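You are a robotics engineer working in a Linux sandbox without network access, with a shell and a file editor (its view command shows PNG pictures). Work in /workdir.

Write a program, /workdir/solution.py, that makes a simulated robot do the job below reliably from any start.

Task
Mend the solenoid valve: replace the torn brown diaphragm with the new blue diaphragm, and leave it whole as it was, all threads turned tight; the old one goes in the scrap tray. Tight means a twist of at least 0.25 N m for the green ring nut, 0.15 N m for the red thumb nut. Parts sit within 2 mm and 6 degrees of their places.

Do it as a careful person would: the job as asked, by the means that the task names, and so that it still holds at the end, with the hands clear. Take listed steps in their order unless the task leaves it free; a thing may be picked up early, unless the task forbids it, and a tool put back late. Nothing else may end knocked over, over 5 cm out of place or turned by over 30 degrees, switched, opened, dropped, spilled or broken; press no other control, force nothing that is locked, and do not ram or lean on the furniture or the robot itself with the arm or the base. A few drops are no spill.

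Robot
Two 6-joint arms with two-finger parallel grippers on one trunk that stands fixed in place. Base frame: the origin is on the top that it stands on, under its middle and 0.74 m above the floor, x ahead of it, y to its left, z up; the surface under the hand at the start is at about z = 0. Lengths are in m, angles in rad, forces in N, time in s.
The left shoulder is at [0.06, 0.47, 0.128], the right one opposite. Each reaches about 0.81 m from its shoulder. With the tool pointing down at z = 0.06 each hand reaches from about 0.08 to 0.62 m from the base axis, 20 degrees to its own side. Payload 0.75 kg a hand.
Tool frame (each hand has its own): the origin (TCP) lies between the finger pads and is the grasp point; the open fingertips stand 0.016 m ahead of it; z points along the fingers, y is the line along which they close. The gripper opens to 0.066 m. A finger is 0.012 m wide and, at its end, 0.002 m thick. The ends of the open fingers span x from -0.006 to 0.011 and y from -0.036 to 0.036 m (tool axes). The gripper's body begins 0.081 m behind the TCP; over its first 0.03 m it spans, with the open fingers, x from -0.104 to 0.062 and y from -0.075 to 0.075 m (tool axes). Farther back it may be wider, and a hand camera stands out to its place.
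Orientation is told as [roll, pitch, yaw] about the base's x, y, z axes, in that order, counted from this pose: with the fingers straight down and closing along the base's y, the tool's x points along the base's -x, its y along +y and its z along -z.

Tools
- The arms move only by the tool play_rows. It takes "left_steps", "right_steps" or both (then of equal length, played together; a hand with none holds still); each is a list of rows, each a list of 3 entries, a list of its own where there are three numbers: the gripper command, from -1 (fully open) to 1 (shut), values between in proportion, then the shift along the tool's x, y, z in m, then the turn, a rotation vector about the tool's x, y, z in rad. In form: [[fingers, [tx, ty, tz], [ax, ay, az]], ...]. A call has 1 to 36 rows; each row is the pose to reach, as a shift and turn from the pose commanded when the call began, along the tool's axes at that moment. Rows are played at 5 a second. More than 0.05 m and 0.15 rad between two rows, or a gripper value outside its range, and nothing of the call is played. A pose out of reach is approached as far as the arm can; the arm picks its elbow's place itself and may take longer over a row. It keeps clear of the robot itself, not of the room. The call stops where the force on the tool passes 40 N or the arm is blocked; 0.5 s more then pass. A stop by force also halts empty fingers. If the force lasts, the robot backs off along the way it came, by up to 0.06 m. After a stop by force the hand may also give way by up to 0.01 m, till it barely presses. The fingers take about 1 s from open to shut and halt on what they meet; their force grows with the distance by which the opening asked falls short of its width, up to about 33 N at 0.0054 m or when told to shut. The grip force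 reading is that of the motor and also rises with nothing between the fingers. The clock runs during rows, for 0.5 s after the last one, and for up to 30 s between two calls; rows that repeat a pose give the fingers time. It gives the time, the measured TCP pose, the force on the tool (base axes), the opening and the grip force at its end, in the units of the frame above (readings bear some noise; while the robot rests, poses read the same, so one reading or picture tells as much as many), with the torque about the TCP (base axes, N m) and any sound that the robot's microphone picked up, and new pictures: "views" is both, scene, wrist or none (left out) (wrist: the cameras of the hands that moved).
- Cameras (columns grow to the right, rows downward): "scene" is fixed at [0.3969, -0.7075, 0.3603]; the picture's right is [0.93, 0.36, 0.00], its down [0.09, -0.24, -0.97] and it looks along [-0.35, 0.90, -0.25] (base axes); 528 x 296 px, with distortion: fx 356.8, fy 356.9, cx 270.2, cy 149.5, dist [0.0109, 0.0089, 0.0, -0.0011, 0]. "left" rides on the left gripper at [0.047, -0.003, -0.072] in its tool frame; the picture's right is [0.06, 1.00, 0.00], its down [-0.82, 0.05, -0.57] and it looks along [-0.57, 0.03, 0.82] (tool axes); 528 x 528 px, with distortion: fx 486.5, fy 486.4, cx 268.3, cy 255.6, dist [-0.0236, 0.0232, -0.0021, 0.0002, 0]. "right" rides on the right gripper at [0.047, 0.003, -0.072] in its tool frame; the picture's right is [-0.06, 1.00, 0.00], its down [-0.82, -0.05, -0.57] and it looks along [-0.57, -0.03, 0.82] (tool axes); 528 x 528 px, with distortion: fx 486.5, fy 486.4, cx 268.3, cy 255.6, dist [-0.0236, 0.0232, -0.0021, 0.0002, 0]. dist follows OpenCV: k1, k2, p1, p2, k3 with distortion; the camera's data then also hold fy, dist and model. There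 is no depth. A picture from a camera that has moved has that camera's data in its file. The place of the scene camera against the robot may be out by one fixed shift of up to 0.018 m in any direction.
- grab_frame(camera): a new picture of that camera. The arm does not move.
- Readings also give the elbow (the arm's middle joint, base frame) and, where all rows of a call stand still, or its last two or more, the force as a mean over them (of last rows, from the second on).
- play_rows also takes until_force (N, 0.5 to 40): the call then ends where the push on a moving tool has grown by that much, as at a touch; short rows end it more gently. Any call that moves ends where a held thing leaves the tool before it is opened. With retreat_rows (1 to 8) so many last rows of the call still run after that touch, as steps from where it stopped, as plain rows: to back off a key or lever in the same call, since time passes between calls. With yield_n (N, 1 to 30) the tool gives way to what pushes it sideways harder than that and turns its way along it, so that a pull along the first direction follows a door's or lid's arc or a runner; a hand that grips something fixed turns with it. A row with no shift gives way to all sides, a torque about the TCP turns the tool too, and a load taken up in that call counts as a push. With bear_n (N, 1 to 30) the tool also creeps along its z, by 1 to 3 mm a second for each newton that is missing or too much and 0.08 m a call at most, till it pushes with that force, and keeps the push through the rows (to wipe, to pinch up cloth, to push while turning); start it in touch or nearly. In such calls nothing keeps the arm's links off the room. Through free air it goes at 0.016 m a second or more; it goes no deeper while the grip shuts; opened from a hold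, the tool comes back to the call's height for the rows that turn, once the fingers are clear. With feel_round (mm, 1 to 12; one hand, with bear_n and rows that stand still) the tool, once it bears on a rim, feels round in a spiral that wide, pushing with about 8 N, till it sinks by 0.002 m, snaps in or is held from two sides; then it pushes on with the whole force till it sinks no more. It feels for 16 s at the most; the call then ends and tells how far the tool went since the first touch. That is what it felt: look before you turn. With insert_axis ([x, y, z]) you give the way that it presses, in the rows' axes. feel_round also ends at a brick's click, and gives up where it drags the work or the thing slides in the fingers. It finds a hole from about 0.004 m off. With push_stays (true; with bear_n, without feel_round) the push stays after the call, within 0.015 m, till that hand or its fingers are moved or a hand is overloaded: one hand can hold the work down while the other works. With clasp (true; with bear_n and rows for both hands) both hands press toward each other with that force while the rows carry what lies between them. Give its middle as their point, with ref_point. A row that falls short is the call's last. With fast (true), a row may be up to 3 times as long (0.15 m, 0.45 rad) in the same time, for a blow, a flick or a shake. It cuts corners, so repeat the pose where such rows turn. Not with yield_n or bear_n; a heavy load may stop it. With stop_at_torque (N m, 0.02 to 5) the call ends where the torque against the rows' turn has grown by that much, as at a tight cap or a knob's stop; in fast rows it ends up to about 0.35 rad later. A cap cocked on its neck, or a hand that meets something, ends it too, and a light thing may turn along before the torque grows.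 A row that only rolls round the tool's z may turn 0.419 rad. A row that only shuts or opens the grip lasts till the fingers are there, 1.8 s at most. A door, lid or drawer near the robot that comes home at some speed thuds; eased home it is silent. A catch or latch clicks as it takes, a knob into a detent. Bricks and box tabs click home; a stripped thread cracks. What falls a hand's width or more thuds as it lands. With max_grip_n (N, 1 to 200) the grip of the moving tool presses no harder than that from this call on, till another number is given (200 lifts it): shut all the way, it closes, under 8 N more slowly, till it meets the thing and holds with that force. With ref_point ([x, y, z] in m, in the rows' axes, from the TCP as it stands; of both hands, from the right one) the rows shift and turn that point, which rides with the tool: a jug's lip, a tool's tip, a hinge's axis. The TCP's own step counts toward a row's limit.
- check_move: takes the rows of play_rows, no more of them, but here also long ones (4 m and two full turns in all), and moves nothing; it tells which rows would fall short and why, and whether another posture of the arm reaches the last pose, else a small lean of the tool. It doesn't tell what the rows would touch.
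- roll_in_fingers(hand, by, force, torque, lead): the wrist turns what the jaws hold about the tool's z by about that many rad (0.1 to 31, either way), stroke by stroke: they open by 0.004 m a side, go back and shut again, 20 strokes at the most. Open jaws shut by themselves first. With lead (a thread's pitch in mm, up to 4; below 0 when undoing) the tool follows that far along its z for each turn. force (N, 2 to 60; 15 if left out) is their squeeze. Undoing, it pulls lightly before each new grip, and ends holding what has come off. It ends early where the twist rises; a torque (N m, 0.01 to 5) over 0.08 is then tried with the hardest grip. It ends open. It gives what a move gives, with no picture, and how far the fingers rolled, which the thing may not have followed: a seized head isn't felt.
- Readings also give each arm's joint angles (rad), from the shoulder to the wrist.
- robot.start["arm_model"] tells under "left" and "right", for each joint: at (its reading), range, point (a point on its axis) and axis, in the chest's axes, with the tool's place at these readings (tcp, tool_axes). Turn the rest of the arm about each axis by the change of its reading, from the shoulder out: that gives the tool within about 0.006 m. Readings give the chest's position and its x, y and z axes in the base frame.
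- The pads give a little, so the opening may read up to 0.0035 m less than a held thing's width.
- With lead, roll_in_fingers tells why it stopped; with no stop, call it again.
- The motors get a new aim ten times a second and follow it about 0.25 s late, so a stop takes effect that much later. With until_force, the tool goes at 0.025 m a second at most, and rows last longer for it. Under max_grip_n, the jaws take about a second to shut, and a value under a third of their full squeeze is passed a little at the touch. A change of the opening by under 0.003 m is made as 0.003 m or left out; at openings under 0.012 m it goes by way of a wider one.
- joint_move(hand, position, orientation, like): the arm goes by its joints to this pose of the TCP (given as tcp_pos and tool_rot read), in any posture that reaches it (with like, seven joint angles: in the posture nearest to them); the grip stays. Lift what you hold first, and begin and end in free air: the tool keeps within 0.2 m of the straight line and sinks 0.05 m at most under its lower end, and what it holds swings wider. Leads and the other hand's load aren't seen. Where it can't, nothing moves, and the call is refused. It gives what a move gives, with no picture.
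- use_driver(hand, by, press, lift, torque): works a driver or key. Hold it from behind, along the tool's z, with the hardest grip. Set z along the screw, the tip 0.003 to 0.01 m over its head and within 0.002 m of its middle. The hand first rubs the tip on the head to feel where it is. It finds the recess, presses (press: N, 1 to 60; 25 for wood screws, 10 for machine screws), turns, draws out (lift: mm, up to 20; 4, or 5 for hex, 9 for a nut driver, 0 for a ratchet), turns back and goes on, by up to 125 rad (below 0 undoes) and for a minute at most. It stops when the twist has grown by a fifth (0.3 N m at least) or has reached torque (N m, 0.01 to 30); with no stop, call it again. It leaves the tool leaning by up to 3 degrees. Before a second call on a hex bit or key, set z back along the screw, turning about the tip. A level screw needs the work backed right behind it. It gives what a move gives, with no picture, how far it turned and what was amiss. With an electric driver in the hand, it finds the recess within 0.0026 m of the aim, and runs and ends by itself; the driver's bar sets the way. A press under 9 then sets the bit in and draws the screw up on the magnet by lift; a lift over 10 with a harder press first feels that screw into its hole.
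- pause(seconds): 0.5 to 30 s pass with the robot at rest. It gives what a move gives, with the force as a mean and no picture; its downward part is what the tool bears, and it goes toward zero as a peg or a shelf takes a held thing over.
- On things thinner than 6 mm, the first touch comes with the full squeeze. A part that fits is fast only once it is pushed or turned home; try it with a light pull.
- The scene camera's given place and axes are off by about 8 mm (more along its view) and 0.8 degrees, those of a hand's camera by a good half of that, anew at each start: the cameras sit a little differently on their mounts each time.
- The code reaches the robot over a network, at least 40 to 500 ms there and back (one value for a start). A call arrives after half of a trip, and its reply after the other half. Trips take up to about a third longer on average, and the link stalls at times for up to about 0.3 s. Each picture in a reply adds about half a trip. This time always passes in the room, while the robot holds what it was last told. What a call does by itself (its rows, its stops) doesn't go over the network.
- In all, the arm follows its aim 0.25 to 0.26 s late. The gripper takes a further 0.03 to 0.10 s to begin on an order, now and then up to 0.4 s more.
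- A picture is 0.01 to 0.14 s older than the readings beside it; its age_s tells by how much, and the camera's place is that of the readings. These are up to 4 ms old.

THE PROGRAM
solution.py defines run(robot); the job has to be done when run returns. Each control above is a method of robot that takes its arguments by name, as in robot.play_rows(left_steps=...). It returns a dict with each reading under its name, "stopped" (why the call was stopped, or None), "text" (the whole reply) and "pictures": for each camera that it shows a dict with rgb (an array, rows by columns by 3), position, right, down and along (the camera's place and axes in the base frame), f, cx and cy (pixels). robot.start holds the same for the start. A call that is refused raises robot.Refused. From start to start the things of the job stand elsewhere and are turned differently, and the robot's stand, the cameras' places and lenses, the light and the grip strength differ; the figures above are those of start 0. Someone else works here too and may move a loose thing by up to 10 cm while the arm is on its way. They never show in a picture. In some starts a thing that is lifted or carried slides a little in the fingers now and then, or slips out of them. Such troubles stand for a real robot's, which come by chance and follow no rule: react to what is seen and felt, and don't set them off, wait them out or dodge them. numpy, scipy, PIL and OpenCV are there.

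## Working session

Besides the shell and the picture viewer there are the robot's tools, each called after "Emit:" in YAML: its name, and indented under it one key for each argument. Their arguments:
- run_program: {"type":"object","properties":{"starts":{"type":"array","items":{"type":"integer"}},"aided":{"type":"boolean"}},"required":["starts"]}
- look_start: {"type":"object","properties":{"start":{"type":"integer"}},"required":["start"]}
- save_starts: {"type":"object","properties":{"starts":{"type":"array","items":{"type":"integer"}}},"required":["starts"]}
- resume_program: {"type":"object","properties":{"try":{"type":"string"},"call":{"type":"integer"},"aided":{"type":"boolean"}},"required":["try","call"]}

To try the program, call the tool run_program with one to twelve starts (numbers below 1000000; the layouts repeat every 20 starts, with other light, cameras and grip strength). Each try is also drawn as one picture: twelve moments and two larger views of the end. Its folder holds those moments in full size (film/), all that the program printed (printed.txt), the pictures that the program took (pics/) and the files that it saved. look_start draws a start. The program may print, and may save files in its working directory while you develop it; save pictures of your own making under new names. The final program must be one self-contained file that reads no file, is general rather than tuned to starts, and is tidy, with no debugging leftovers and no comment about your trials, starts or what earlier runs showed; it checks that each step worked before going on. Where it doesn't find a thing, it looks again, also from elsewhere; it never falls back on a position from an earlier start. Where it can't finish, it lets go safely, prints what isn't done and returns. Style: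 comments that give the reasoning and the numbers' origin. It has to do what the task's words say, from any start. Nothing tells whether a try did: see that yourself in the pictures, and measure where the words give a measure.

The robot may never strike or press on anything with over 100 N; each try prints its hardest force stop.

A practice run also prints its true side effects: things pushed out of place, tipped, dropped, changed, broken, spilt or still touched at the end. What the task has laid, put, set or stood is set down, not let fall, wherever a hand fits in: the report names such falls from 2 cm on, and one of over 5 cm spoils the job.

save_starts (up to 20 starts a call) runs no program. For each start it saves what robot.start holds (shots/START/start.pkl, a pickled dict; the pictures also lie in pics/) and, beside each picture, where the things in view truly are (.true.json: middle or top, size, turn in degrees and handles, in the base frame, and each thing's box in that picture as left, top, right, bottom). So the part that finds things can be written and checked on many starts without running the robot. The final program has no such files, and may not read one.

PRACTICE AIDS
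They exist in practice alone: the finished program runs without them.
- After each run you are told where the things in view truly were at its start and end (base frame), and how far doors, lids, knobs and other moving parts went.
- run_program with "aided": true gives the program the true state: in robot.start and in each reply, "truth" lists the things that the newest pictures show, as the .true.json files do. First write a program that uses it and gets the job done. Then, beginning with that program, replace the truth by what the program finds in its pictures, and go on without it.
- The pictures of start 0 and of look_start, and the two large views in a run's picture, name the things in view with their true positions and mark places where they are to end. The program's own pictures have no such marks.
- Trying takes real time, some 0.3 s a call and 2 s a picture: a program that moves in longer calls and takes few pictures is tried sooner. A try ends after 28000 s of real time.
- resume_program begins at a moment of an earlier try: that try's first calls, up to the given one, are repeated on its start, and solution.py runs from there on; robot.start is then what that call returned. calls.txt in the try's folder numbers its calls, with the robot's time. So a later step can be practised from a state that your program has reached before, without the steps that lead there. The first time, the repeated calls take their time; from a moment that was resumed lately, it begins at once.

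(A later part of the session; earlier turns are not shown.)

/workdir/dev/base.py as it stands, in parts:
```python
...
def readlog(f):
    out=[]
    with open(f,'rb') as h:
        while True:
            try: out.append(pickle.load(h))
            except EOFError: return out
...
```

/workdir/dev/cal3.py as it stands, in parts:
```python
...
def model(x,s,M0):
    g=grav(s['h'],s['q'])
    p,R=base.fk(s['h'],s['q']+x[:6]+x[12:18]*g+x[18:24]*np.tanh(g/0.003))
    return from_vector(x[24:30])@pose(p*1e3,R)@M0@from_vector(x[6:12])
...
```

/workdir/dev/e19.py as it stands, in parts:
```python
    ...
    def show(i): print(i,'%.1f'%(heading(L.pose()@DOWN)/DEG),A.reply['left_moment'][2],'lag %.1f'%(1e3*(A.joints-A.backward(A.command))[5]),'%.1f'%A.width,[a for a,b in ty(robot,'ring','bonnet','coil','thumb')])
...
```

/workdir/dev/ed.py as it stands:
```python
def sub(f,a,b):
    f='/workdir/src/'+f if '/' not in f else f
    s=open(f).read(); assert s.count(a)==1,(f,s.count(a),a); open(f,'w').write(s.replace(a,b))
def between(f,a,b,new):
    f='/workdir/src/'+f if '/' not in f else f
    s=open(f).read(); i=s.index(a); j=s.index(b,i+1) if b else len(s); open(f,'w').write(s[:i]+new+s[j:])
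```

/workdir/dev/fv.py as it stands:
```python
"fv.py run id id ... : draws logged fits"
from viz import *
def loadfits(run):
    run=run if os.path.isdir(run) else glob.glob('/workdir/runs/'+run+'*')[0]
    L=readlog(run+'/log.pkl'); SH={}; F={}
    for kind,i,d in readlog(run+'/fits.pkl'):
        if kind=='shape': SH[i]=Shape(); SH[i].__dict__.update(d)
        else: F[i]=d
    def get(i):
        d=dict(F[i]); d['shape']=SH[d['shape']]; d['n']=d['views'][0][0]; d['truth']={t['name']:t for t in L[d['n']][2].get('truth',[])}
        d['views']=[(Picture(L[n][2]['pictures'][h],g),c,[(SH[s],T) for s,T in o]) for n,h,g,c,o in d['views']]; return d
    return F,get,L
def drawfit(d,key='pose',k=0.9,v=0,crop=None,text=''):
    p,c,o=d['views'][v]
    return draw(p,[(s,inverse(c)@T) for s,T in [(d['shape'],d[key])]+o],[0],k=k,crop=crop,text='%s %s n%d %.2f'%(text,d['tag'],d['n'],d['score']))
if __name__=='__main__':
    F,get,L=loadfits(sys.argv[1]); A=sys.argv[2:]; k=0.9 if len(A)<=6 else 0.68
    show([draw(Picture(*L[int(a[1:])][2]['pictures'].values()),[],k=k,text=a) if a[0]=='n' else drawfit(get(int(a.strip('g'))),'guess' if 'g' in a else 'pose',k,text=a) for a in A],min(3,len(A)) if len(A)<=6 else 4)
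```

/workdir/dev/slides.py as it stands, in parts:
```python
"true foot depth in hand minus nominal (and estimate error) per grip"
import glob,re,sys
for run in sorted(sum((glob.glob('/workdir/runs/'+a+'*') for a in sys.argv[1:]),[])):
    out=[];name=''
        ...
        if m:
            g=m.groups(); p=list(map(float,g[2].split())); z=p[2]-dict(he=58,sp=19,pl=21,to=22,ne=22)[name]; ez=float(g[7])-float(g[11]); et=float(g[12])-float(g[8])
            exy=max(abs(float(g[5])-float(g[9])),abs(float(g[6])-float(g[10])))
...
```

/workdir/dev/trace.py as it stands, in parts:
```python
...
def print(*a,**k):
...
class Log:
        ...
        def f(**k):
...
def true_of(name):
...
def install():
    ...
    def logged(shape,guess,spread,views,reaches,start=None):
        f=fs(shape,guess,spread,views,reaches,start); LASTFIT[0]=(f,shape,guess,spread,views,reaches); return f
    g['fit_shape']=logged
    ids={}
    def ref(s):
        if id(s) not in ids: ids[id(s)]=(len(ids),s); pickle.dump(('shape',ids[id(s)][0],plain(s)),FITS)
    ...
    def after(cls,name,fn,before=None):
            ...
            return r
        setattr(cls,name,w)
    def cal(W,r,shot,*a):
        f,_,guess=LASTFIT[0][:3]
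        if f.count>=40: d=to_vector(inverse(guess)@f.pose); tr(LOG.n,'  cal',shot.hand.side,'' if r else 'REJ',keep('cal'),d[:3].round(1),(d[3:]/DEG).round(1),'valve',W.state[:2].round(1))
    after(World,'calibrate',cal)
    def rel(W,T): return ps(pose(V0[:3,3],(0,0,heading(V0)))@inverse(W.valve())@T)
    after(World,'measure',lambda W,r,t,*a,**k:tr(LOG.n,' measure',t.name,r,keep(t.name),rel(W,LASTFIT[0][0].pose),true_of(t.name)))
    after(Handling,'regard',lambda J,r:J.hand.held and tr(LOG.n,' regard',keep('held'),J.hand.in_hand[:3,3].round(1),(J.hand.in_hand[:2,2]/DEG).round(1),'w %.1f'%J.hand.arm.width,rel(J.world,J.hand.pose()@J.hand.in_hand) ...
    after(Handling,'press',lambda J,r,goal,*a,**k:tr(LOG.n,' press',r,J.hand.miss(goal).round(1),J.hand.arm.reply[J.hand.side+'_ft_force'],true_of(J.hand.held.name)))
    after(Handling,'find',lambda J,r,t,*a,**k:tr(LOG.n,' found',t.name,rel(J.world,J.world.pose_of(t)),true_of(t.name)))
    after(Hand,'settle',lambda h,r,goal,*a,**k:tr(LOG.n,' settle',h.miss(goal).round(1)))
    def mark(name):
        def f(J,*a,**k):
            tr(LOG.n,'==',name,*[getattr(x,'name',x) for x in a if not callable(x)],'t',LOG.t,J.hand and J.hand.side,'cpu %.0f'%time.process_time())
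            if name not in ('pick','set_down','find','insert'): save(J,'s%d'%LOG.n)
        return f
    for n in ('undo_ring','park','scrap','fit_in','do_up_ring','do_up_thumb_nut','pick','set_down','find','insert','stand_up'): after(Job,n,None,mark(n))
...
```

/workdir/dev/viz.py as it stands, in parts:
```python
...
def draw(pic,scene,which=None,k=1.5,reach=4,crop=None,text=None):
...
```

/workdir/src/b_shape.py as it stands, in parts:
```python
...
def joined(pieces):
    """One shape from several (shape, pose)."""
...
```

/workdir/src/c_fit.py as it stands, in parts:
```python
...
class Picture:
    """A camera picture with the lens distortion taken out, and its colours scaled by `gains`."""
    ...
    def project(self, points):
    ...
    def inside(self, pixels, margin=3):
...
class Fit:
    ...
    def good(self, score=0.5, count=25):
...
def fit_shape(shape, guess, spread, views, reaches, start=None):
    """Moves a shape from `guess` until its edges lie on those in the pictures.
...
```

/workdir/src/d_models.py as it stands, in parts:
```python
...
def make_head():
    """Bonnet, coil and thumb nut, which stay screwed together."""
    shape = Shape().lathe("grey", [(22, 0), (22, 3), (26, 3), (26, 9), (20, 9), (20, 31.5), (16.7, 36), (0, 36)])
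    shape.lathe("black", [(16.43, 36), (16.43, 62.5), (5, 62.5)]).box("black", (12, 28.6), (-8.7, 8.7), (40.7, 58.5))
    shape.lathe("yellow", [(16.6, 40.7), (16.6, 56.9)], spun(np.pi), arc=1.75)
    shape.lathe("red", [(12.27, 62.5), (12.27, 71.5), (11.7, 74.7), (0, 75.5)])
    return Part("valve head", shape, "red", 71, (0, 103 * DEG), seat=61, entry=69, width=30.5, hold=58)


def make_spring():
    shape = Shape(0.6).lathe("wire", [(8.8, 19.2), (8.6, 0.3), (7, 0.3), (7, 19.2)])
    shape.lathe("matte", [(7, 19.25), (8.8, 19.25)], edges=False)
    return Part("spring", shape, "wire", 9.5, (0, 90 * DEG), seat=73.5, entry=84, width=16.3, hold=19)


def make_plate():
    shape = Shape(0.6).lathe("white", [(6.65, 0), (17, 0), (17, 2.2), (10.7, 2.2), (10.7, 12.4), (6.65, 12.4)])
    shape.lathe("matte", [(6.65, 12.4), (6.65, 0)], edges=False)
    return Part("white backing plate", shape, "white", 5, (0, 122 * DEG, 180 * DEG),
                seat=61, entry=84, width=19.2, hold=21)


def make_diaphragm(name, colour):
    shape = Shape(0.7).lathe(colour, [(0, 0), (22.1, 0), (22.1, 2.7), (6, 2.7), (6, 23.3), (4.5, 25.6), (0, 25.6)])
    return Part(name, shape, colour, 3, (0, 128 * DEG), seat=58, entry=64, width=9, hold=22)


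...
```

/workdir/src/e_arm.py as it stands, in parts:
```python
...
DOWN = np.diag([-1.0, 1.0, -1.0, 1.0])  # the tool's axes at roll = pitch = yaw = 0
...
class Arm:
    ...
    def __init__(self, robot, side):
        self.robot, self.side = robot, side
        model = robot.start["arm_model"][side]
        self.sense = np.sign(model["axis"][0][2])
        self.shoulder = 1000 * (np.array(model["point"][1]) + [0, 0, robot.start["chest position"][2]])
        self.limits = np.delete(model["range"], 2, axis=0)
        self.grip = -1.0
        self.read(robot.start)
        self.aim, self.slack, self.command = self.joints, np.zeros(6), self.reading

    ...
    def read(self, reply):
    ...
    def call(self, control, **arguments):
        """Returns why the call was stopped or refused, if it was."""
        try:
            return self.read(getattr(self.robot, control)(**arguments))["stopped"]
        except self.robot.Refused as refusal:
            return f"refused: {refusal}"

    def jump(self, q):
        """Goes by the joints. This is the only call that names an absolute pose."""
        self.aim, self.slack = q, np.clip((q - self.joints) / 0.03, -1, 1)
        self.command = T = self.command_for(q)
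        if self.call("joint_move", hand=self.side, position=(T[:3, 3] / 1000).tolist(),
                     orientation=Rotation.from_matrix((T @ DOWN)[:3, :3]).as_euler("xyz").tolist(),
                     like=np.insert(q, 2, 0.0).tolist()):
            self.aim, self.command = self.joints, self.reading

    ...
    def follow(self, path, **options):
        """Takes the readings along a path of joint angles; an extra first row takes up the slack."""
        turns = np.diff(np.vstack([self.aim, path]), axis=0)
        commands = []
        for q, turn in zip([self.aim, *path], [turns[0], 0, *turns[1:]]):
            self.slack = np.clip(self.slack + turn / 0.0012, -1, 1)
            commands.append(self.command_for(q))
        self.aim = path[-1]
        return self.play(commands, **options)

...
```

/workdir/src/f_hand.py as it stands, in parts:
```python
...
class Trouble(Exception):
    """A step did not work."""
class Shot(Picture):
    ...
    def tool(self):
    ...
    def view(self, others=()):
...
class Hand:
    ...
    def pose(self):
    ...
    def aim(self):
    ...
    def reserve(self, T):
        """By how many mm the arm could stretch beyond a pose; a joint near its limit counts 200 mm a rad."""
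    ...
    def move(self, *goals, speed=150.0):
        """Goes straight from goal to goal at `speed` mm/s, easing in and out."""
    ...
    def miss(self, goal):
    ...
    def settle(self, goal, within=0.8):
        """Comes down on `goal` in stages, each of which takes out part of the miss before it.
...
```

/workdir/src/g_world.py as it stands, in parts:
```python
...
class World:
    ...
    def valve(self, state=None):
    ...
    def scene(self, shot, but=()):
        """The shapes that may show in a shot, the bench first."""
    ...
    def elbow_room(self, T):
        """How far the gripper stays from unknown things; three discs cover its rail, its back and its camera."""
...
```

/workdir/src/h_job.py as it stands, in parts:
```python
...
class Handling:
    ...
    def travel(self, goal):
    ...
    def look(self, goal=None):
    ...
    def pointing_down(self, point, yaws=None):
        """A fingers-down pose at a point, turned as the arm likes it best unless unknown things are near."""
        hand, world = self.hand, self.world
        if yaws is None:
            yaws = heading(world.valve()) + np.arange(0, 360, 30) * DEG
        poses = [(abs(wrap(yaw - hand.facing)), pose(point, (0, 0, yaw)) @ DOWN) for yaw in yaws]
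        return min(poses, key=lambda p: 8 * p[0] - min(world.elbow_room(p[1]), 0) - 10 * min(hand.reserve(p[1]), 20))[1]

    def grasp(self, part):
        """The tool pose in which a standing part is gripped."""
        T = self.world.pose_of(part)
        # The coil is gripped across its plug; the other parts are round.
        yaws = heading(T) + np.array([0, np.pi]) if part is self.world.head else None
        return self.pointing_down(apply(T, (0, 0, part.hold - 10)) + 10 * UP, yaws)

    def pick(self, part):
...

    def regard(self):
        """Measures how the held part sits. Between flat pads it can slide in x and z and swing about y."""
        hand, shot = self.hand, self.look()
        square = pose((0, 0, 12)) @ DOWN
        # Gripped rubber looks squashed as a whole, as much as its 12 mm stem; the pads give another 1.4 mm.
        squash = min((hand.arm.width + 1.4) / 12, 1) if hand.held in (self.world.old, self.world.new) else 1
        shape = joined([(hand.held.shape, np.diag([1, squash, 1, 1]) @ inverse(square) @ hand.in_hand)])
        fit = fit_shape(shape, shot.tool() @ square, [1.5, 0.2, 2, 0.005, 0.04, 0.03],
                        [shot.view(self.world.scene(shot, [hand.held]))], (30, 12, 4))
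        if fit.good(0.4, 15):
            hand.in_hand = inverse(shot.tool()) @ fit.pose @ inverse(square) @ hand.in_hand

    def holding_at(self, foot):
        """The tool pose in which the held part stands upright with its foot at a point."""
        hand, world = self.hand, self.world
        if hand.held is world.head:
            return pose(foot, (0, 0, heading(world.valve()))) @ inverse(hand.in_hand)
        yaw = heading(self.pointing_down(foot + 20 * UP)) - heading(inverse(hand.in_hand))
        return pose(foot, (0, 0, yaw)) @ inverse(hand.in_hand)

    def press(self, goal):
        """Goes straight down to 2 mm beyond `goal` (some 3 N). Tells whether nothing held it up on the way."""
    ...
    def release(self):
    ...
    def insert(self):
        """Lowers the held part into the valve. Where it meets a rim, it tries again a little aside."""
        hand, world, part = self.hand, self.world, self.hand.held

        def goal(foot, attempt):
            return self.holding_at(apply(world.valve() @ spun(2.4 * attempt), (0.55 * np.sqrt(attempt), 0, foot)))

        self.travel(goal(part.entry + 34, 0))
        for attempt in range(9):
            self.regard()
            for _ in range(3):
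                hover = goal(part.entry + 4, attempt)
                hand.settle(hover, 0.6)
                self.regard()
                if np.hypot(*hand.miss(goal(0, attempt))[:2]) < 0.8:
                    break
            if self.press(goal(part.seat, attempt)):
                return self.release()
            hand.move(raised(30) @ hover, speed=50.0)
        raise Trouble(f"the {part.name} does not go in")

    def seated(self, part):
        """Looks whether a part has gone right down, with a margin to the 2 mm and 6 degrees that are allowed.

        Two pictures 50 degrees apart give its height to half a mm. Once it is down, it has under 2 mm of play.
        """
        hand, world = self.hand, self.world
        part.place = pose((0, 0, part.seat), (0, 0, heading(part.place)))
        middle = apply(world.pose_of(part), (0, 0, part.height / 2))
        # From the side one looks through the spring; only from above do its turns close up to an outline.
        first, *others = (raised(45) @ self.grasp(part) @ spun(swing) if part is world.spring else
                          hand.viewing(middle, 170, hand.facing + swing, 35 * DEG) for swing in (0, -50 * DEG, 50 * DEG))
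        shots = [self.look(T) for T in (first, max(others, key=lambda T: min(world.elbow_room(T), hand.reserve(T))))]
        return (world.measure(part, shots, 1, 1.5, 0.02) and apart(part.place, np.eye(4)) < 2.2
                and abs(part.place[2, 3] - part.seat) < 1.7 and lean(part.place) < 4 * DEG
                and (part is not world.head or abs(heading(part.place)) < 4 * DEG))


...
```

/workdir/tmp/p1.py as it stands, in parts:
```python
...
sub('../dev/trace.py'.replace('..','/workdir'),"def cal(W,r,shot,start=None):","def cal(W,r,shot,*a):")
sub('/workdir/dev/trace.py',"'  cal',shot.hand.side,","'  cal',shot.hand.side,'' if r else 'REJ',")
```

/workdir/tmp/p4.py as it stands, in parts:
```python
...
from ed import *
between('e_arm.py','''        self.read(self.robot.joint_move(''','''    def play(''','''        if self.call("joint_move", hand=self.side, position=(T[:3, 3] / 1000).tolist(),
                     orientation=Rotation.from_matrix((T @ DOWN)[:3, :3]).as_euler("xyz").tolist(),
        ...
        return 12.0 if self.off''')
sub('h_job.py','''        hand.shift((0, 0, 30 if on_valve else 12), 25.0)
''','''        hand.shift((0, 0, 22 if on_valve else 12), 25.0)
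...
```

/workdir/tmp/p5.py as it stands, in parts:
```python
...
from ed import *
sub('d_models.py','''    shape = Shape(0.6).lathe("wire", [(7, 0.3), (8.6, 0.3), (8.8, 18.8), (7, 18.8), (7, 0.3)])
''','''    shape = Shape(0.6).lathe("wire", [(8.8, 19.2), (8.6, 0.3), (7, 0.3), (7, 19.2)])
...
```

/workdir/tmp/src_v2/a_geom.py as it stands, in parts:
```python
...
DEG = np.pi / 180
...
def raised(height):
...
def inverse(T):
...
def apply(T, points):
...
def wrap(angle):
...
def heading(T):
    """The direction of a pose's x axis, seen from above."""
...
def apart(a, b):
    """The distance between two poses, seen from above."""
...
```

```bash
cd /workdir; grep -B4 "does not sit" runs/038_start118/trace.txt | grep -v " cal \|PRINT\|^--" | cut -c1-150; grep "measure new" runs/038_start118/trace.txt | cut -c1-150; python3 - <<'E'
import sys; sys.path.insert(0,'dev')
from base import readlog
L=readlog('runs/038_start108/log.pkl')
o=L[4][2]; print({k:v for k,v in o.items() if k not in L[2][2]}, list(o)); print(len(L[4][1]['right_steps']))
for i in (418,419,420,421): o=L[i][2]; print(L[i][0],o['time_s'],o['left_tcp_pos'],o['left_width'],o['left_grasp_force'],o['text'].split('\n')[-3:] if i==420 else '')
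E
```

```text
345  press True [ 1.1 -1.5 -1.3] [1.8, -2.2, 7.9] TRUE 301 49 foot 61 yaw -91 tilt 1
353  measure white backing plate True #99 0.91/175 301.5 48.3 61.1 yaw -91 lean 1.2 TRUE 301 49 foot 61 yaw -91 tilt 0
392  press True [ 0.1 -0.4 -0.5] [5.5, -7.6, 10.8] TRUE 300 50 foot 60 yaw -91 tilt 1
400  measure white backing plate True #110 0.91/172 302.4 49.1 60.8 yaw -91 lean 1.2 TRUE 302 50 foot 61 yaw -92 tilt 0
477  press True [0.1 0.5 0.7] [2.4, -3.2, 14.5] TRUE 300 50 foot 74 yaw -90 tilt 0
485  measure spring True #130 0.94/96 299.4 50.7 76.0 yaw -89 lean 1.0 TRUE 300 50 foot 74 yaw -90 tilt 0
559  press True [-0.4 -1.1  1.1] [3.5, -6.2, 13.8] TRUE 299 48 foot 63 yaw -90 tilt 2
567  measure valve head True #150 0.48/755 296.6 49.2 63.0 yaw -89 lean 3.8 TRUE 299 48 foot 64 yaw -90 tilt 2
246  measure new blue diaphragm True #75 1.00/162 154.5 165.3 0.0 yaw 1 lean 0.1 TRUE 154 166 foot 0 yaw 133 tilt 0
303  measure new blue diaphragm True #86 0.64/152 300.1 49.1 58.1 yaw -1 lean 0.3 TRUE 300 49 foot 58 yaw 133 tilt 0
{'right hand out of reach, approached as far as the arm can': 'row 3 (row 3: joint 5 at its end (1 is at the shoulder); short by 0.005 m and 0.0 rad)', "right joints allow a turn about the tool's z of": [1.92, -4.014]} ['stopped', 'text', 'time_s', 'left_tcp_pos', 'left_tool_rot', 'left_ft_force', 'left_moment', 'left_width', 'left_grasp_force', 'left_joint angles', 'left_elbow', 'right_tcp_pos', 'right_tool_rot', 'right_ft_force', 'right_moment', 'right_width', 'right_grasp_force', 'right_joint angles', 'right_elbow', 'right hand out of reach, approached as far as the arm can', "right joints allow a turn about the tool's z of", 'chest position', 'chest axes', 'truth', 'pictures']
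16
play_rows 616.8 [0.1866, 0.0539, 0.0636] 0.0304 33.2 
play_rows 618.3 [0.1868, 0.0554, 0.0722] 0.0304 32.5 
play_rows 620.6 [0.201, 0.0544, 0.1824] 0.0 25.1 ['chest axes: [[1.0, 0.0, 0.0], [0.0, 1.0, 0.0], [0.0, 0.0, 1.0]]', 'stops so far: 1, the hardest at 40 N', 'stopped in row 7 (left hand): the held thing left the tool; the commanded pose is now the measured one']
joint_move 621.5 [0.2011, 0.0543, 0.1822] 0.0 25.5 
```

```bash
cd /workdir; cat > dev/tt.py <<'E'
"tt.py run name from to: truth per call"
import sys,glob; sys.path.insert(0,'/workdir/dev')
from base import readlog
L=readlog(glob.glob('/workdir/runs/'+sys.argv[1]+'*')[0]+'/log.pkl')
for i in range(int(sys.argv[3]),int(sys.argv[4])+1):
    n,k,o=L[i]
    if n=='grab_frame': continue
    h=k.get('hand') or ('left' if 'left_steps' in k else 'right'); r=k.get(h+'_steps',[[0,[0]*3,[0]*3]])
    print(i,n[:4],len(r),[round(1e3*x,1) for x in r[-1][1]],[round(1e3*x,1) for x in o[h+'_tcp_pos']],'w%.1f'%(1e3*o[h+'_width']),*[([round(1e3*x) for x in t['centre']],t['yaw'],t.get('tilt')) for s in sys.argv[2].split(',') for t in o['truth'] if s in t['name'] and 'centre' in t])
E
python3 dev/tt.py 038_start118 plate,blue 389 397; python3 dev/tt.py 038_start118 plate,blue 344 349;  python3 dev/tt.py 038_start117 spring 321 328
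```

```text
389 play 3 [-0.0, 0.3, 4.5] [301.9, 60.6, 90.8] w18.9 ([300, 50, 77], -91.0, 1) ([300, 50, 71], 135.0, 0)
390 play 3 [-0.0, 0.3, 4.5] [301.6, 61.0, 85.8] w18.9 ([300, 50, 72], -91.0, 1) ([300, 50, 71], 135.0, 0)
391 play 3 [-0.0, 0.3, 4.5] [302.1, 60.3, 81.3] w18.9 ([300, 50, 68], -91.0, 1) ([300, 50, 71], 135.0, 0)
392 play 2 [-0.0, 0.1, 1.8] [302.1, 60.4, 81.0] w18.9 ([300, 50, 67], -91.0, 1) ([300, 50, 71], 135.0, 0)
393 play 1 [0.0, -0.2, -2.5] [302.1, 60.3, 81.0] w18.9 ([300, 50, 67], -91.0, 1) ([300, 50, 71], 135.0, 0)
394 play 2 [0.0, -0.0, 0.0] [299.7, 59.7, 81.3] w34.8 ([302, 50, 67], -92.0, 0) ([301, 50, 71], 135.0, 0)
395 play 7 [-0.5, -2.8, -65.2] [301.5, 62.3, 122.5] w35.1 ([302, 50, 68], -92.0, 0) ([301, 50, 71], 135.0, 0)
396 play 2 [0.0, 0.0, 0.0] [302.0, 62.0, 124.1] w66.0 ([302, 50, 68], -92.0, 0) ([301, 50, 71], 135.0, 0)
397 play 7 [68.0, 2.1, 34.9] [299.5, 127.6, 105.3] w66.0 ([302, 50, 68], -92.0, 0) ([301, 50, 71], 135.0, 0)
344 play 3 [-0.1, 0.3, 4.5] [302.4, 58.3, 83.4] w19.2 ([301, 49, 68], -90.0, 3) ([300, 49, 71], 135.0, 0)
345 play 2 [-0.0, 0.1, 2.0] [302.9, 57.9, 82.6] w19.2 ([301, 49, 68], -91.0, 1) ([300, 49, 71], 135.0, 0)
346 play 1 [0.0, -0.1, -2.5] [302.9, 57.9, 82.6] w19.2 ([301, 49, 68], -91.0, 1) ([300, 49, 71], 135.0, 0)
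347 play 2 [-0.0, 0.0, -0.0] [302.1, 59.0, 81.6] w35.1 ([301, 49, 68], -91.0, 0) ([300, 49, 71], 135.0, 0)
348 play 7 [-0.7, -3.4, -65.3] [301.4, 59.3, 124.6] w35.1 ([301, 49, 68], -91.0, 0) ([300, 49, 71], 135.0, 0)
349 play 2 [-0.0, 0.0, 0.0] [301.4, 59.1, 126.2] w66.0 ([301, 49, 68], -91.0, 0) ([300, 49, 71], 135.0, 0)
321 play 3 [-0.6, -0.2, 4.5] [254.2, 102.5, 107.3] w16.0 ([250, 103, 98], -90.0, 7)
322 play 3 [-0.6, -0.2, 4.5] [253.9, 103.0, 103.3] w16.0 ([250, 103, 94], -90.0, 7)
323 play 3 [-0.6, -0.2, 4.5] [253.9, 102.9, 100.6] w16.0 ([250, 104, 92], -90.0, 4)
324 play 2 [-0.5, -0.1, 3.2] [253.9, 102.7, 99.2] w16.0 ([250, 103, 91], -90.0, 1)
325 play 1 [0.3, 0.1, -2.5] [253.9, 102.6, 99.0] w16.0 ([250, 103, 90], -90.0, 0)
326 play 2 [0.0, 0.0, 0.0] [254.0, 102.8, 97.7] w32.0 ([22, 248, 14], 162.0, 108)
327 play 7 [1.6, 2.1, -61.5] [254.8, 98.0, 139.1] w32.0 ([-15, 295, 8], -116.0, 90)
328 play 2 [0.0, 0.0, 0.0] [254.3, 97.7, 139.7] w65.9 ([-15, 295, 8], -116.0, 90)
```

```bash
cd /workdir/dev; python3 fv.py 038_start108 n426 n428 n433; cp ../tmp/a.png ../tmp/b.png; python3 - <<'E'
from fv import *
F,get,L=loadfits('038_start117'); ims=[]
for n in range(338,400):
    if L[n][0]=='grab_frame':
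        p=Picture(*L[n][2]['pictures'].values()); px=p.project(apply(inverse(p.told_pose),(-15,295,8)))
        if p.inside(px): ims.append(draw(p,[],k=0.9,text='117 n%d %s'%(n,(0.9*(527-px)).round())))
print(len(ims)); show(ims[:3]); cv2.imwrite('/workdir/tmp/a.png',np.vstack([cv2.imread('/workdir/tmp/b.png'),cv2.imread('/workdir/tmp/a.png')]))
E
```

```text
5
```

View /workdir/tmp/a.png

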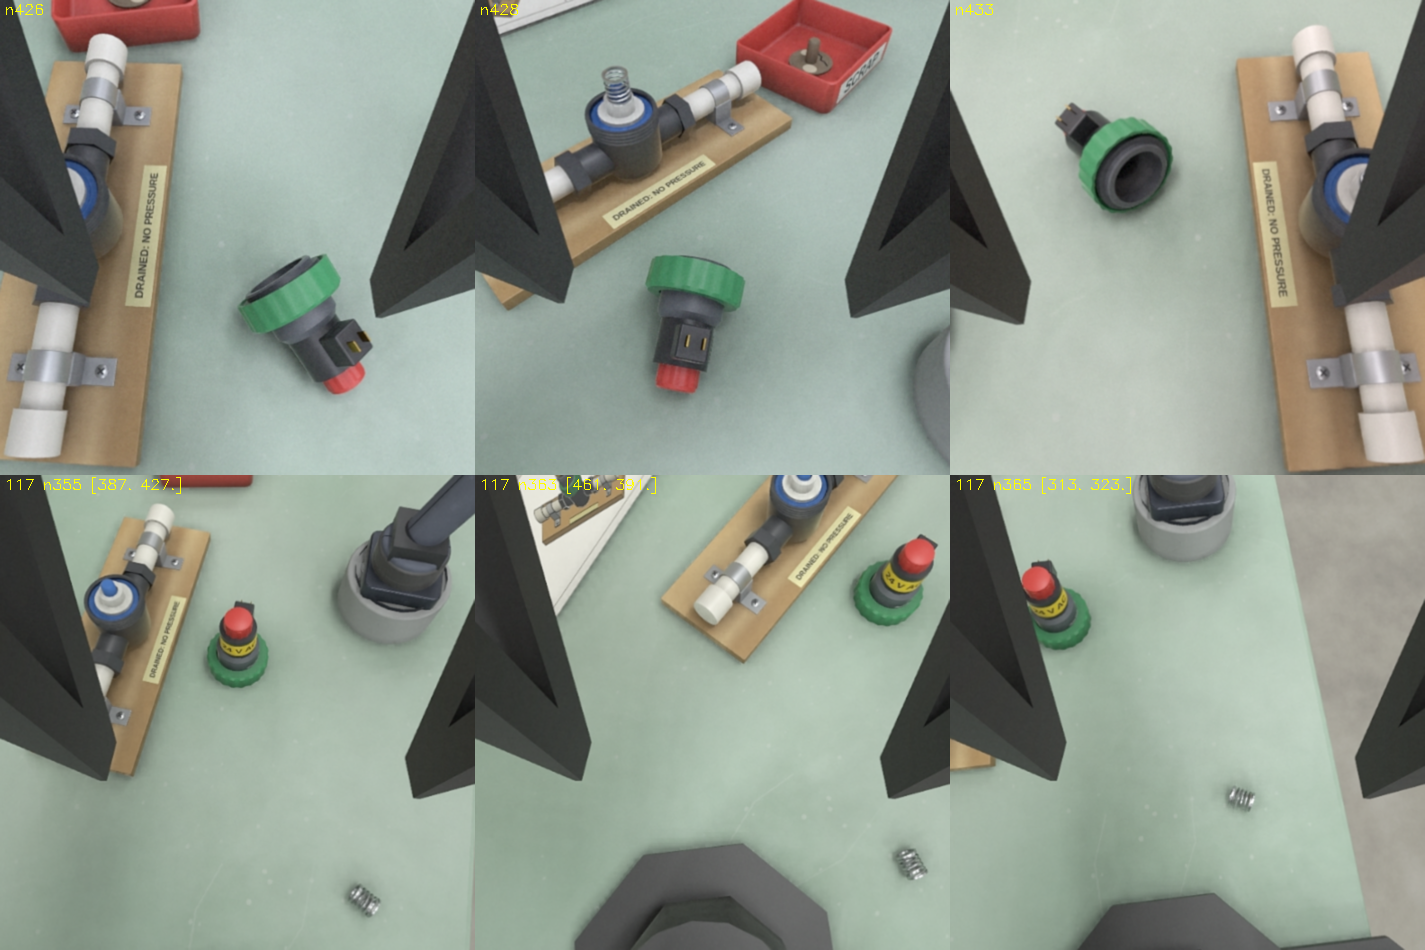

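```bash
cd /workdir; cat > tmp/p7.py <<'E'
import sys; sys.path.insert(0,'/workdir/dev')
from ed import *
sub('d_models.py','[(8.8, 19.2), (8.6, 0.3), (7, 0.3), (7, 19.2)]','[(8.8, 19.1), (8.6, 0.4), (7, 1.5), (7.1, 19.1)]')
sub('d_models.py','[(7, 19.25), (8.8, 19.25)]','[(7.1, 19.15), (8.8, 19.15)]')
sub('d_models.py','width=16.3, hold=19','width=16.3, hold=20')
sub('d_models.py','width=19.2, hold=21','width=19.2, hold=22')
sub('d_models.py','width=9, hold=22','width=9, hold=23')
sub('d_models.py','width=30.5, hold=58','width=30.5, hold=59')
between('e_arm.py','''        """Returns why the call was stopped''','''    def jump(''','''        """Returns why the call was stopped, cut short or refused, if it was."""
        try:
            reply = self.read(getattr(self.robot, control)(**arguments))
        except self.robot.Refused as refusal:
            return f"refused: {refusal}"
        return reply["stopped"] or ("a pose was out of reach" if "out of reach" in reply["text"] else None)

''')
sub('e_arm.py','''        self.limits = np.delete(model["range"], 2, axis=0)
''','''        self.limits = np.delete(model["range"], 2, axis=0) + [0.02, -0.02]
        # The wrist is kept bent and on one side, as it would flip over in going through straight.
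        self.limits[3], self.limits[4, 0] = (-2.2, 2.2), 0.1
''')
sub('e_arm.py','''        turns = np.diff(np.vstack([self.aim, path]), axis=0)
''','''        path = np.clip(path, *self.limits.T)
        turns = np.diff(np.vstack([self.aim, path]), axis=0)
''')
between('h_job.py','''    def regard(self):''','''    def holding_at(''','''    def regard(self):
        """Measures how the held part sits, and tells whether it could."""
        hand, shot = self.hand, self.look()
        square = pose((0, 0, 12)) @ DOWN
        # Gripped rubber is squashed as a whole like its 12 mm stem, by up to 15 %; the pads give 1.4 mm.
        squash = np.clip((hand.arm.width + 1.4) / 12, 0.85, 1)
        shape = joined([(hand.held.shape, np.diag([1, squash, 1, 1]) @ inverse(square) @ hand.in_hand)])
        views = [shot.view(self.world.scene(shot, [hand.held]))]
        # Between flat pads it can slide in x and z and swing about y. That is believed if it fits clearly better.
        fit = fit_shape(shape, shot.tool() @ square, [0.7, 0.2, 1, 0.005, 0.006, 0.03], views, (12, 4))
        slid = fit_shape(shape, shot.tool() @ square, [2, 0.2, 3, 0.005, 0.06, 0.03], views, (40, 12, 4))
        if slid.good(max(fit.score + (0.2 if hand.held is self.world.spring else 0.05), 0.6)):
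            fit = slid
        if fit.good(0.5):
            hand.in_hand = inverse(shot.tool()) @ fit.pose @ inverse(square) @ hand.in_hand
        return fit.good(0.5)

''')
between('h_job.py','''        if yaws is None:''','''    def grasp(''','''        if yaws is None:
            # Looking along the pipe, the camera would see white and grey parts against white and grey.
            yaws = heading(world.valve()) + np.array([45, 68, 90, 112, 135, -45, -68, -90, -112, -135]) * DEG

        def cost(T):
            yaw = heading(T @ DOWN)
            return (8 * abs(wrap(yaw - 0.75 * hand.facing)) + abs(wrap(yaw - heading(hand.aim() @ DOWN)))
                    - min(world.elbow_room(T), 0) - 10 * min(hand.reserve(T), 20))

        return min((pose(point, (0, 0, yaw)) @ DOWN for yaw in yaws), key=cost)

''')
between('h_job.py','''        self.travel(goal(part.entry + 34, 0))''','''    def seated(''','''        # What slides down the stem is let go just short of its seat, so that it isn't pressed or dragged.
        depth = np.clip(part.entry - 8, part.seat, part.seat + 3)
        self.travel(goal(part.entry + 34, 0))
        for attempt in range(9):
            self.regard()
            for _ in range(3):
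                hover = goal(part.entry + 4, attempt)
                hand.settle(hover, 0.6)
                if not self.regard():
                    raise Trouble(f"the {part.name} has shifted in the fingers")
                if np.hypot(*hand.miss(goal(0, attempt))[:2]) < 0.8:
                    break
            if self.press(goal(depth, attempt)):
                return self.release()
            hand.move(raised(30) @ hover, speed=50.0)
        raise Trouble(f"the {part.name} does not go in")

''')
sub('h_job.py','apart(part.place, np.eye(4)) < 2.2','apart(part.place, np.eye(4)) < 2')
sub('/workdir/dev/trace.py',"f=fs(shape,guess,spread,views,reaches,start); LASTFIT[0]=(f,shape,guess,spread,views,reaches); return f",
 "f=fs(shape,guess,spread,views,reaches,start)\n        if reaches[0]==40: LASTFIT[1:]=[f.score]\n        if reaches[0]!=40 or f.score>LASTFIT[0][0].score+0.2: LASTFIT[0]=(f,shape,guess,spread,views,reaches)\n        return f")
sub('/workdir/dev/trace.py',"true_of(J.hand.held.name)))\n    after(Handling,'press'","true_of(J.hand.held.name),r,'%.2f'%LASTFIT[1]))\n    after(Handling,'press'")
sub('/workdir/dev/slides.py','he=58,sp=19,pl=21,to=22,ne=22','he=59,sp=20,pl=22,to=23,ne=23')
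E
python3 tmp/p7.py && ./mk && echo ok
```

```text
ok
```

Emit:
run_program:
  starts: [120,121,122,123,124,125,126,127,128,130,137,138]
  aided: true

```text
start 120: the program ran to its end; ended at 744 s after 488 calls; force stops 0; side effects: none; picture: runs/039_start120/film.png
truly, at the start (base frame, m): new blue diaphragm middle [0.134, -0.232, 0.013], turned -95.0 degrees; grey valve bonnet middle [0.15, 0.0, 0.097], turned 90.0 degrees; solenoid coil middle [0.15, 0.009, 0.11], turned 90.0 degrees; green ring nut middle [0.15, 0.0, 0.065], turned 90.0 degrees; red thumb nut middle [0.15, 0.0, 0.13], turned 90.0 degrees; scrap tray middle [0.112, 0.259, 0.018], turned 74.0 degrees
truly, at the end (base frame, m): white backing plate middle [0.15, 0.0, 0.067], turned 80.0 degrees; valve spring middle [0.151, -0.001, 0.083], turned 93.0 degrees; grey valve bonnet middle [0.15, -0.001, 0.097], turned 90.0 degrees; solenoid coil middle [0.15, 0.009, 0.11], turned 90.0 degrees; green ring nut middle [0.15, 0.0, 0.065], turned -125.0 degrees; red thumb nut middle [0.15, -0.001, 0.13], turned 89.0 degrees; torn brown diaphragm middle [0.112, 0.259, 0.017], turned 90.0 degrees; scrap tray top [0.112, 0.259, 0.004], turned 74.0 degrees; scrap tray middle [0.112, 0.259, 0.018], turned 74.0 degrees

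start 121: the program ran to its end; ended at 749 s after 523 calls; force stops 0; side effects: none; picture: runs/039_start121/film.png
truly, at the start (base frame, m): new blue diaphragm middle [0.289, 0.274, 0.013], turned 39.0 degrees; grey valve bonnet middle [0.25, 0.0, 0.097], turned -90.0 degrees; solenoid coil middle [0.25, -0.009, 0.11], turned -90.0 degrees; green ring nut middle [0.25, 0.0, 0.065], turned -90.0 degrees; red thumb nut middle [0.25, 0.0, 0.13], turned -90.0 degrees; scrap tray top [0.139, -0.252, 0.004], turned -56.0 degrees; leaflet middle [0.512, -0.024, 0.133], turned -110.0 degrees; scrap tray middle [0.139, -0.252, 0.018], turned -56.0 degrees
truly, at the end (base frame, m): grey valve bonnet middle [0.25, 0.0, 0.097], turned -90.0 degrees; solenoid coil middle [0.25, -0.009, 0.11], turned -90.0 degrees; green ring nut middle [0.25, 0.0, 0.065], turned -38.0 degrees; red thumb nut middle [0.25, 0.0, 0.13], turned -90.0 degrees; torn brown diaphragm middle [0.139, -0.252, 0.017], turned -90.0 degrees; scrap tray top [0.139, -0.251, 0.004], turned -56.0 degrees; scrap tray middle [0.139, -0.251, 0.018], turned -56.0 degrees

start 122: the program ran to its end; ended at 919 s after 521 calls; force stops 0; side effects: none; picture: runs/039_start122/film.png
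truly, at the start (base frame, m): new blue diaphragm middle [0.324, 0.136, 0.013], turned -22.0 degrees; grey valve bonnet middle [0.2, 0.05, 0.097], turned -90.0 degrees; solenoid coil middle [0.2, 0.041, 0.11], turned -90.0 degrees; green ring nut middle [0.2, 0.05, 0.065], turned -90.0 degrees; red thumb nut middle [0.2, 0.05, 0.13], turned -90.0 degrees; scrap tray top [0.25, -0.178, 0.004], turned -71.0 degrees; scrap tray middle [0.25, -0.178, 0.018], turned -71.0 degrees; leaflet middle [0.532, -0.066, 0.133], turned -104.0 degrees
truly, at the end (base frame, m): grey valve bonnet middle [0.201, 0.05, 0.097], turned -91.0 degrees; solenoid coil middle [0.201, 0.041, 0.11], turned -91.0 degrees; green ring nut middle [0.2, 0.05, 0.065], turned 40.0 degrees; red thumb nut middle [0.201, 0.05, 0.13], turned -91.0 degrees; torn brown diaphragm middle [0.25, -0.176, 0.017], turned -90.0 degrees; scrap tray top [0.25, -0.178, 0.004], turned -71.0 degrees; scrap tray middle [0.25, -0.178, 0.018], turned -71.0 degrees

start 123: the program ran to its end; ended at 901 s after 499 calls; force stops 0; side effects: none; picture: runs/039_start123/film.png
truly, at the start (base frame, m): new blue diaphragm middle [0.185, 0.276, 0.013], turned -102.0 degrees; grey valve bonnet middle [0.2, 0.05, 0.097], turned -90.0 degrees; solenoid coil middle [0.2, 0.041, 0.11], turned -90.0 degrees; green ring nut middle [0.2, 0.05, 0.065], turned -90.0 degrees; red thumb nut middle [0.2, 0.05, 0.13], turned -90.0 degrees; scrap tray top [0.198, -0.231, 0.004], turned -113.0 degrees; leaflet middle [0.457, 0.063, 0.133], turned -80.0 degrees; scrap tray middle [0.198, -0.231, 0.018], turned -113.0 degrees; silicone grease tub middle [0.605, -0.39, 0.03], turned -75.0 degrees
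truly, at the end (base frame, m): grey valve bonnet middle [0.2, 0.049, 0.097], turned -89.0 degrees; solenoid coil middle [0.2, 0.04, 0.11], turned -89.0 degrees; green ring nut middle [0.2, 0.05, 0.065], turned 67.0 degrees; red thumb nut middle [0.2, 0.049, 0.13], turned -90.0 degrees; torn brown diaphragm middle [0.199, -0.229, 0.017], turned -90.0 degrees; scrap tray top [0.198, -0.231, 0.004], turned -113.0 degrees; scrap tray middle [0.198, -0.231, 0.018], turned -113.0 degrees

start 124: the program ran to its end; ended at 789 s after 552 calls; force stops 0; side effects: none; picture: runs/039_start124/film.png
truly, at the start (base frame, m): new blue diaphragm middle [0.137, 0.047, 0.013], turned -46.0 degrees; grey valve bonnet middle [0.3, 0.15, 0.097], turned -90.0 degrees; solenoid coil middle [0.3, 0.141, 0.11], turned -90.0 degrees; green ring nut middle [0.3, 0.15, 0.065], turned -90.0 degrees; red thumb nut middle [0.3, 0.15, 0.13], turned -90.0 degrees; scrap tray top [0.335, -0.101, 0.004], turned -58.0 degrees; leaflet middle [0.621, 0.097, 0.133], turned -96.0 degrees
truly, at the end (base frame, m): grey valve bonnet middle [0.3, 0.15, 0.097], turned -91.0 degrees; solenoid coil middle [0.299, 0.141, 0.11], turned -91.0 degrees; green ring nut middle [0.3, 0.15, 0.065], turned 33.0 degrees; red thumb nut middle [0.3, 0.15, 0.13], turned -91.0 degrees; torn brown diaphragm middle [0.335, -0.099, 0.017], turned -84.0 degrees; scrap tray top [0.336, -0.1, 0.004], turned -58.0 degrees; scrap tray middle [0.336, -0.1, 0.018], turned -58.0 degrees

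start 125: the program ran to its end; ended at 812 s after 511 calls; force stops 0; side effects: none; picture: runs/039_start125/film.png
truly, at the start (base frame, m): new blue diaphragm middle [0.14, 0.049, 0.013], turned -165.0 degrees; grey valve bonnet middle [0.3, 0.15, 0.097], turned -90.0 degrees; solenoid coil middle [0.3, 0.141, 0.11], turned -90.0 degrees; green ring nut middle [0.3, 0.15, 0.065], turned -90.0 degrees; red thumb nut middle [0.3, 0.15, 0.13], turned -90.0 degrees; scrap tray top [0.241, -0.085, 0.004], turned -75.0 degrees; scrap tray middle [0.241, -0.085, 0.018], turned -75.0 degrees; leaflet middle [0.487, 0.041, 0.133], turned -91.0 degrees
truly, at the end (base frame, m): grey valve bonnet middle [0.301, 0.15, 0.097], turned -90.0 degrees; solenoid coil middle [0.301, 0.141, 0.11], turned -90.0 degrees; green ring nut middle [0.3, 0.15, 0.065], turned 54.0 degrees; red thumb nut middle [0.301, 0.15, 0.13], turned -91.0 degrees; torn brown diaphragm middle [0.242, -0.086, 0.017], turned -90.0 degrees; scrap tray top [0.241, -0.085, 0.004], turned -75.0 degrees

start 126: the program ran to its end; ended at 698 s after 480 calls; force stops 0; side effects: none; picture: runs/039_start126/film.png
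truly, at the start (base frame, m): new blue diaphragm middle [0.231, -0.167, 0.013], turned 92.0 degrees; grey valve bonnet middle [0.1, 0.0, 0.097], turned 90.0 degrees; solenoid coil middle [0.1, 0.009, 0.11], turned 90.0 degrees; green ring nut middle [0.1, 0.0, 0.065], turned 90.0 degrees; red thumb nut middle [0.1, 0.0, 0.13], turned 90.0 degrees; scrap tray middle [0.092, 0.25, 0.018], turned 106.0 degrees
truly, at the end (base frame, m): new blue diaphragm middle [0.099, 0.0, 0.071], turned 92.0 degrees; grey valve bonnet middle [0.1, 0.0, 0.097], turned 90.0 degrees; solenoid coil middle [0.1, 0.01, 0.11], turned 90.0 degrees; green ring nut middle [0.1, 0.0, 0.065], turned -125.0 degrees; red thumb nut middle [0.1, 0.0, 0.13], turned 89.0 degrees; torn brown diaphragm middle [0.091, 0.249, 0.017], turned 90.0 degrees; scrap tray top [0.092, 0.25, 0.004], turned 106.0 degrees; scrap tray middle [0.092, 0.25, 0.018], turned 106.0 degrees

start 127: the program ran to its end; ended at 816 s after 524 calls; force stops 0; side effects: none; picture: runs/039_start127/film.png
truly, at the start (base frame, m): new blue diaphragm middle [0.246, 0.247, 0.013], turned -46.0 degrees; grey valve bonnet middle [0.2, -0.05, 0.097], turned -90.0 degrees; solenoid coil middle [0.2, -0.059, 0.11], turned -90.0 degrees; green ring nut middle [0.2, -0.05, 0.065], turned -90.0 degrees; red thumb nut middle [0.2, -0.05, 0.13], turned -90.0 degrees; scrap tray top [0.274, -0.266, 0.004], turned -128.0 degrees; leaflet middle [0.475, 0.085, 0.133], turned -107.0 degrees; scrap tray middle [0.274, -0.266, 0.018], turned -128.0 degrees; silicone grease tub middle [0.605, -0.49, 0.03], turned -75.0 degrees
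truly, at the end (base frame, m): new blue diaphragm middle [0.2, -0.049, 0.071], turned -46.0 degrees; white backing plate middle [0.201, -0.049, 0.068], turned -92.0 degrees; valve spring middle [0.201, -0.05, 0.084], turned -94.0 degrees; grey valve bonnet middle [0.2, -0.05, 0.097], turned -90.0 degrees; solenoid coil middle [0.2, -0.059, 0.11], turned -90.0 degrees; green ring nut middle [0.2, -0.05, 0.065], turned -61.0 degrees; red thumb nut middle [0.2, -0.05, 0.13], turned -91.0 degrees; torn brown diaphragm middle [0.275, -0.264, 0.017], turned -89.0 degrees; scrap tray top [0.274, -0.266, 0.004], turned -128.0 degrees; scrap tray middle [0.274, -0.266, 0.018], turned -128.0 degrees

start 128: the program ran to its end; ended at 768 s after 484 calls; force stops 0; side effects: none; picture: runs/039_start128/film.png
truly, at the start (base frame, m): new blue diaphragm middle [0.075, 0.18, 0.013], turned 34.0 degrees; grey valve bonnet middle [0.3, 0.05, 0.097], turned -90.0 degrees; solenoid coil middle [0.3, 0.041, 0.11], turned -90.0 degrees; green ring nut middle [0.3, 0.05, 0.065], turned -90.0 degrees; red thumb nut middle [0.3, 0.05, 0.13], turned -90.0 degrees; scrap tray top [0.303, -0.174, 0.004], turned -80.0 degrees; scrap tray middle [0.303, -0.174, 0.018], turned -80.0 degrees; leaflet middle [0.661, -0.05, 0.133], turned -93.0 degrees
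truly, at the end (base frame, m): grey valve bonnet middle [0.3, 0.05, 0.097], turned -90.0 degrees; solenoid coil middle [0.3, 0.041, 0.11], turned -90.0 degrees; green ring nut middle [0.3, 0.05, 0.065], turned 48.0 degrees; red thumb nut middle [0.3, 0.05, 0.13], turned -90.0 degrees; torn brown diaphragm middle [0.303, -0.172, 0.017], turned -89.0 degrees; scrap tray top [0.303, -0.173, 0.004], turned -80.0 degrees; scrap tray middle [0.303, -0.173, 0.018], turned -80.0 degrees

start 130: the program ran to its end; ended at 786 s after 481 calls; force stops 0; side effects: none; picture: runs/039_start130/film.png
truly, at the start (base frame, m): new blue diaphragm middle [0.131, 0.183, 0.013], turned 63.0 degrees; grey valve bonnet middle [0.3, 0.05, 0.097], turned -90.0 degrees; solenoid coil middle [0.3, 0.041, 0.11], turned -90.0 degrees; green ring nut middle [0.3, 0.05, 0.065], turned -90.0 degrees; red thumb nut middle [0.3, 0.05, 0.13], turned -90.0 degrees; scrap tray top [0.392, -0.192, 0.004], turned -121.0 degrees; scrap tray middle [0.392, -0.192, 0.018], turned -121.0 degrees; leaflet middle [0.615, 0.165, 0.133], turned -102.0 degrees
truly, at the end (base frame, m): grey valve bonnet middle [0.3, 0.05, 0.097], turned -91.0 degrees; solenoid coil middle [0.3, 0.041, 0.11], turned -91.0 degrees; green ring nut middle [0.3, 0.05, 0.065], turned 49.0 degrees; red thumb nut middle [0.3, 0.05, 0.13], turned -91.0 degrees; torn brown diaphragm middle [0.392, -0.191, 0.017], turned -84.0 degrees; scrap tray top [0.393, -0.191, 0.004], turned -121.0 degrees; scrap tray middle [0.393, -0.191, 0.018], turned -121.0 degrees

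start 137: the program ran to its end; ended at 793 s after 491 calls; force stops 0; side effects: none; picture: runs/039_start137/film.png
truly, at the start (base frame, m): new blue diaphragm middle [0.156, 0.188, 0.013], turned -114.0 degrees; grey valve bonnet middle [0.25, 0.1, 0.097], turned -90.0 degrees; solenoid coil middle [0.25, 0.091, 0.11], turned -90.0 degrees; green ring nut middle [0.25, 0.1, 0.065], turned -90.0 degrees; red thumb nut middle [0.25, 0.1, 0.13], turned -90.0 degrees; scrap tray top [0.238, -0.171, 0.004], turned -76.0 degrees; scrap tray middle [0.238, -0.171, 0.018], turned -76.0 degrees; leaflet middle [0.498, 0.13, 0.133], turned -80.0 degrees
truly, at the end (base frame, m): grey valve bonnet middle [0.251, 0.1, 0.097], turned -90.0 degrees; solenoid coil middle [0.251, 0.091, 0.11], turned -90.0 degrees; green ring nut middle [0.25, 0.1, 0.065], turned 46.0 degrees; red thumb nut middle [0.251, 0.1, 0.13], turned -92.0 degrees; torn brown diaphragm middle [0.239, -0.169, 0.017], turned -90.0 degrees; scrap tray top [0.238, -0.171, 0.004], turned -76.0 degrees; scrap tray middle [0.238, -0.171, 0.018], turned -76.0 degrees; leaflet middle [0.498, 0.13, 0.133], turned -80.0 degrees

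start 138: the program ran to its end; ended at 758 s after 525 calls; force stops 0; side effects: none; picture: runs/039_start138/film.png
truly, at the start (base frame, m): new blue diaphragm middle [0.154, 0.166, 0.013], turned 133.0 degrees; grey valve bonnet middle [0.3, 0.05, 0.097], turned -90.0 degrees; solenoid coil middle [0.3, 0.041, 0.11], turned -90.0 degrees; green ring nut middle [0.3, 0.05, 0.065], turned -90.0 degrees; red thumb nut middle [0.3, 0.05, 0.13], turned -90.0 degrees; scrap tray middle [0.236, -0.167, 0.018], turned -111.0 degrees; leaflet middle [0.673, -0.084, 0.133], turned -84.0 degrees
truly, at the end (base frame, m): grey valve bonnet middle [0.299, 0.05, 0.097], turned -89.0 degrees; solenoid coil middle [0.3, 0.041, 0.11], turned -89.0 degrees; green ring nut middle [0.3, 0.05, 0.065], turned 54.0 degrees; red thumb nut middle [0.299, 0.05, 0.13], turned -90.0 degrees; torn brown diaphragm middle [0.234, -0.169, 0.017], turned -84.0 degrees; scrap tray middle [0.236, -0.166, 0.018], turned -111.0 degrees
```

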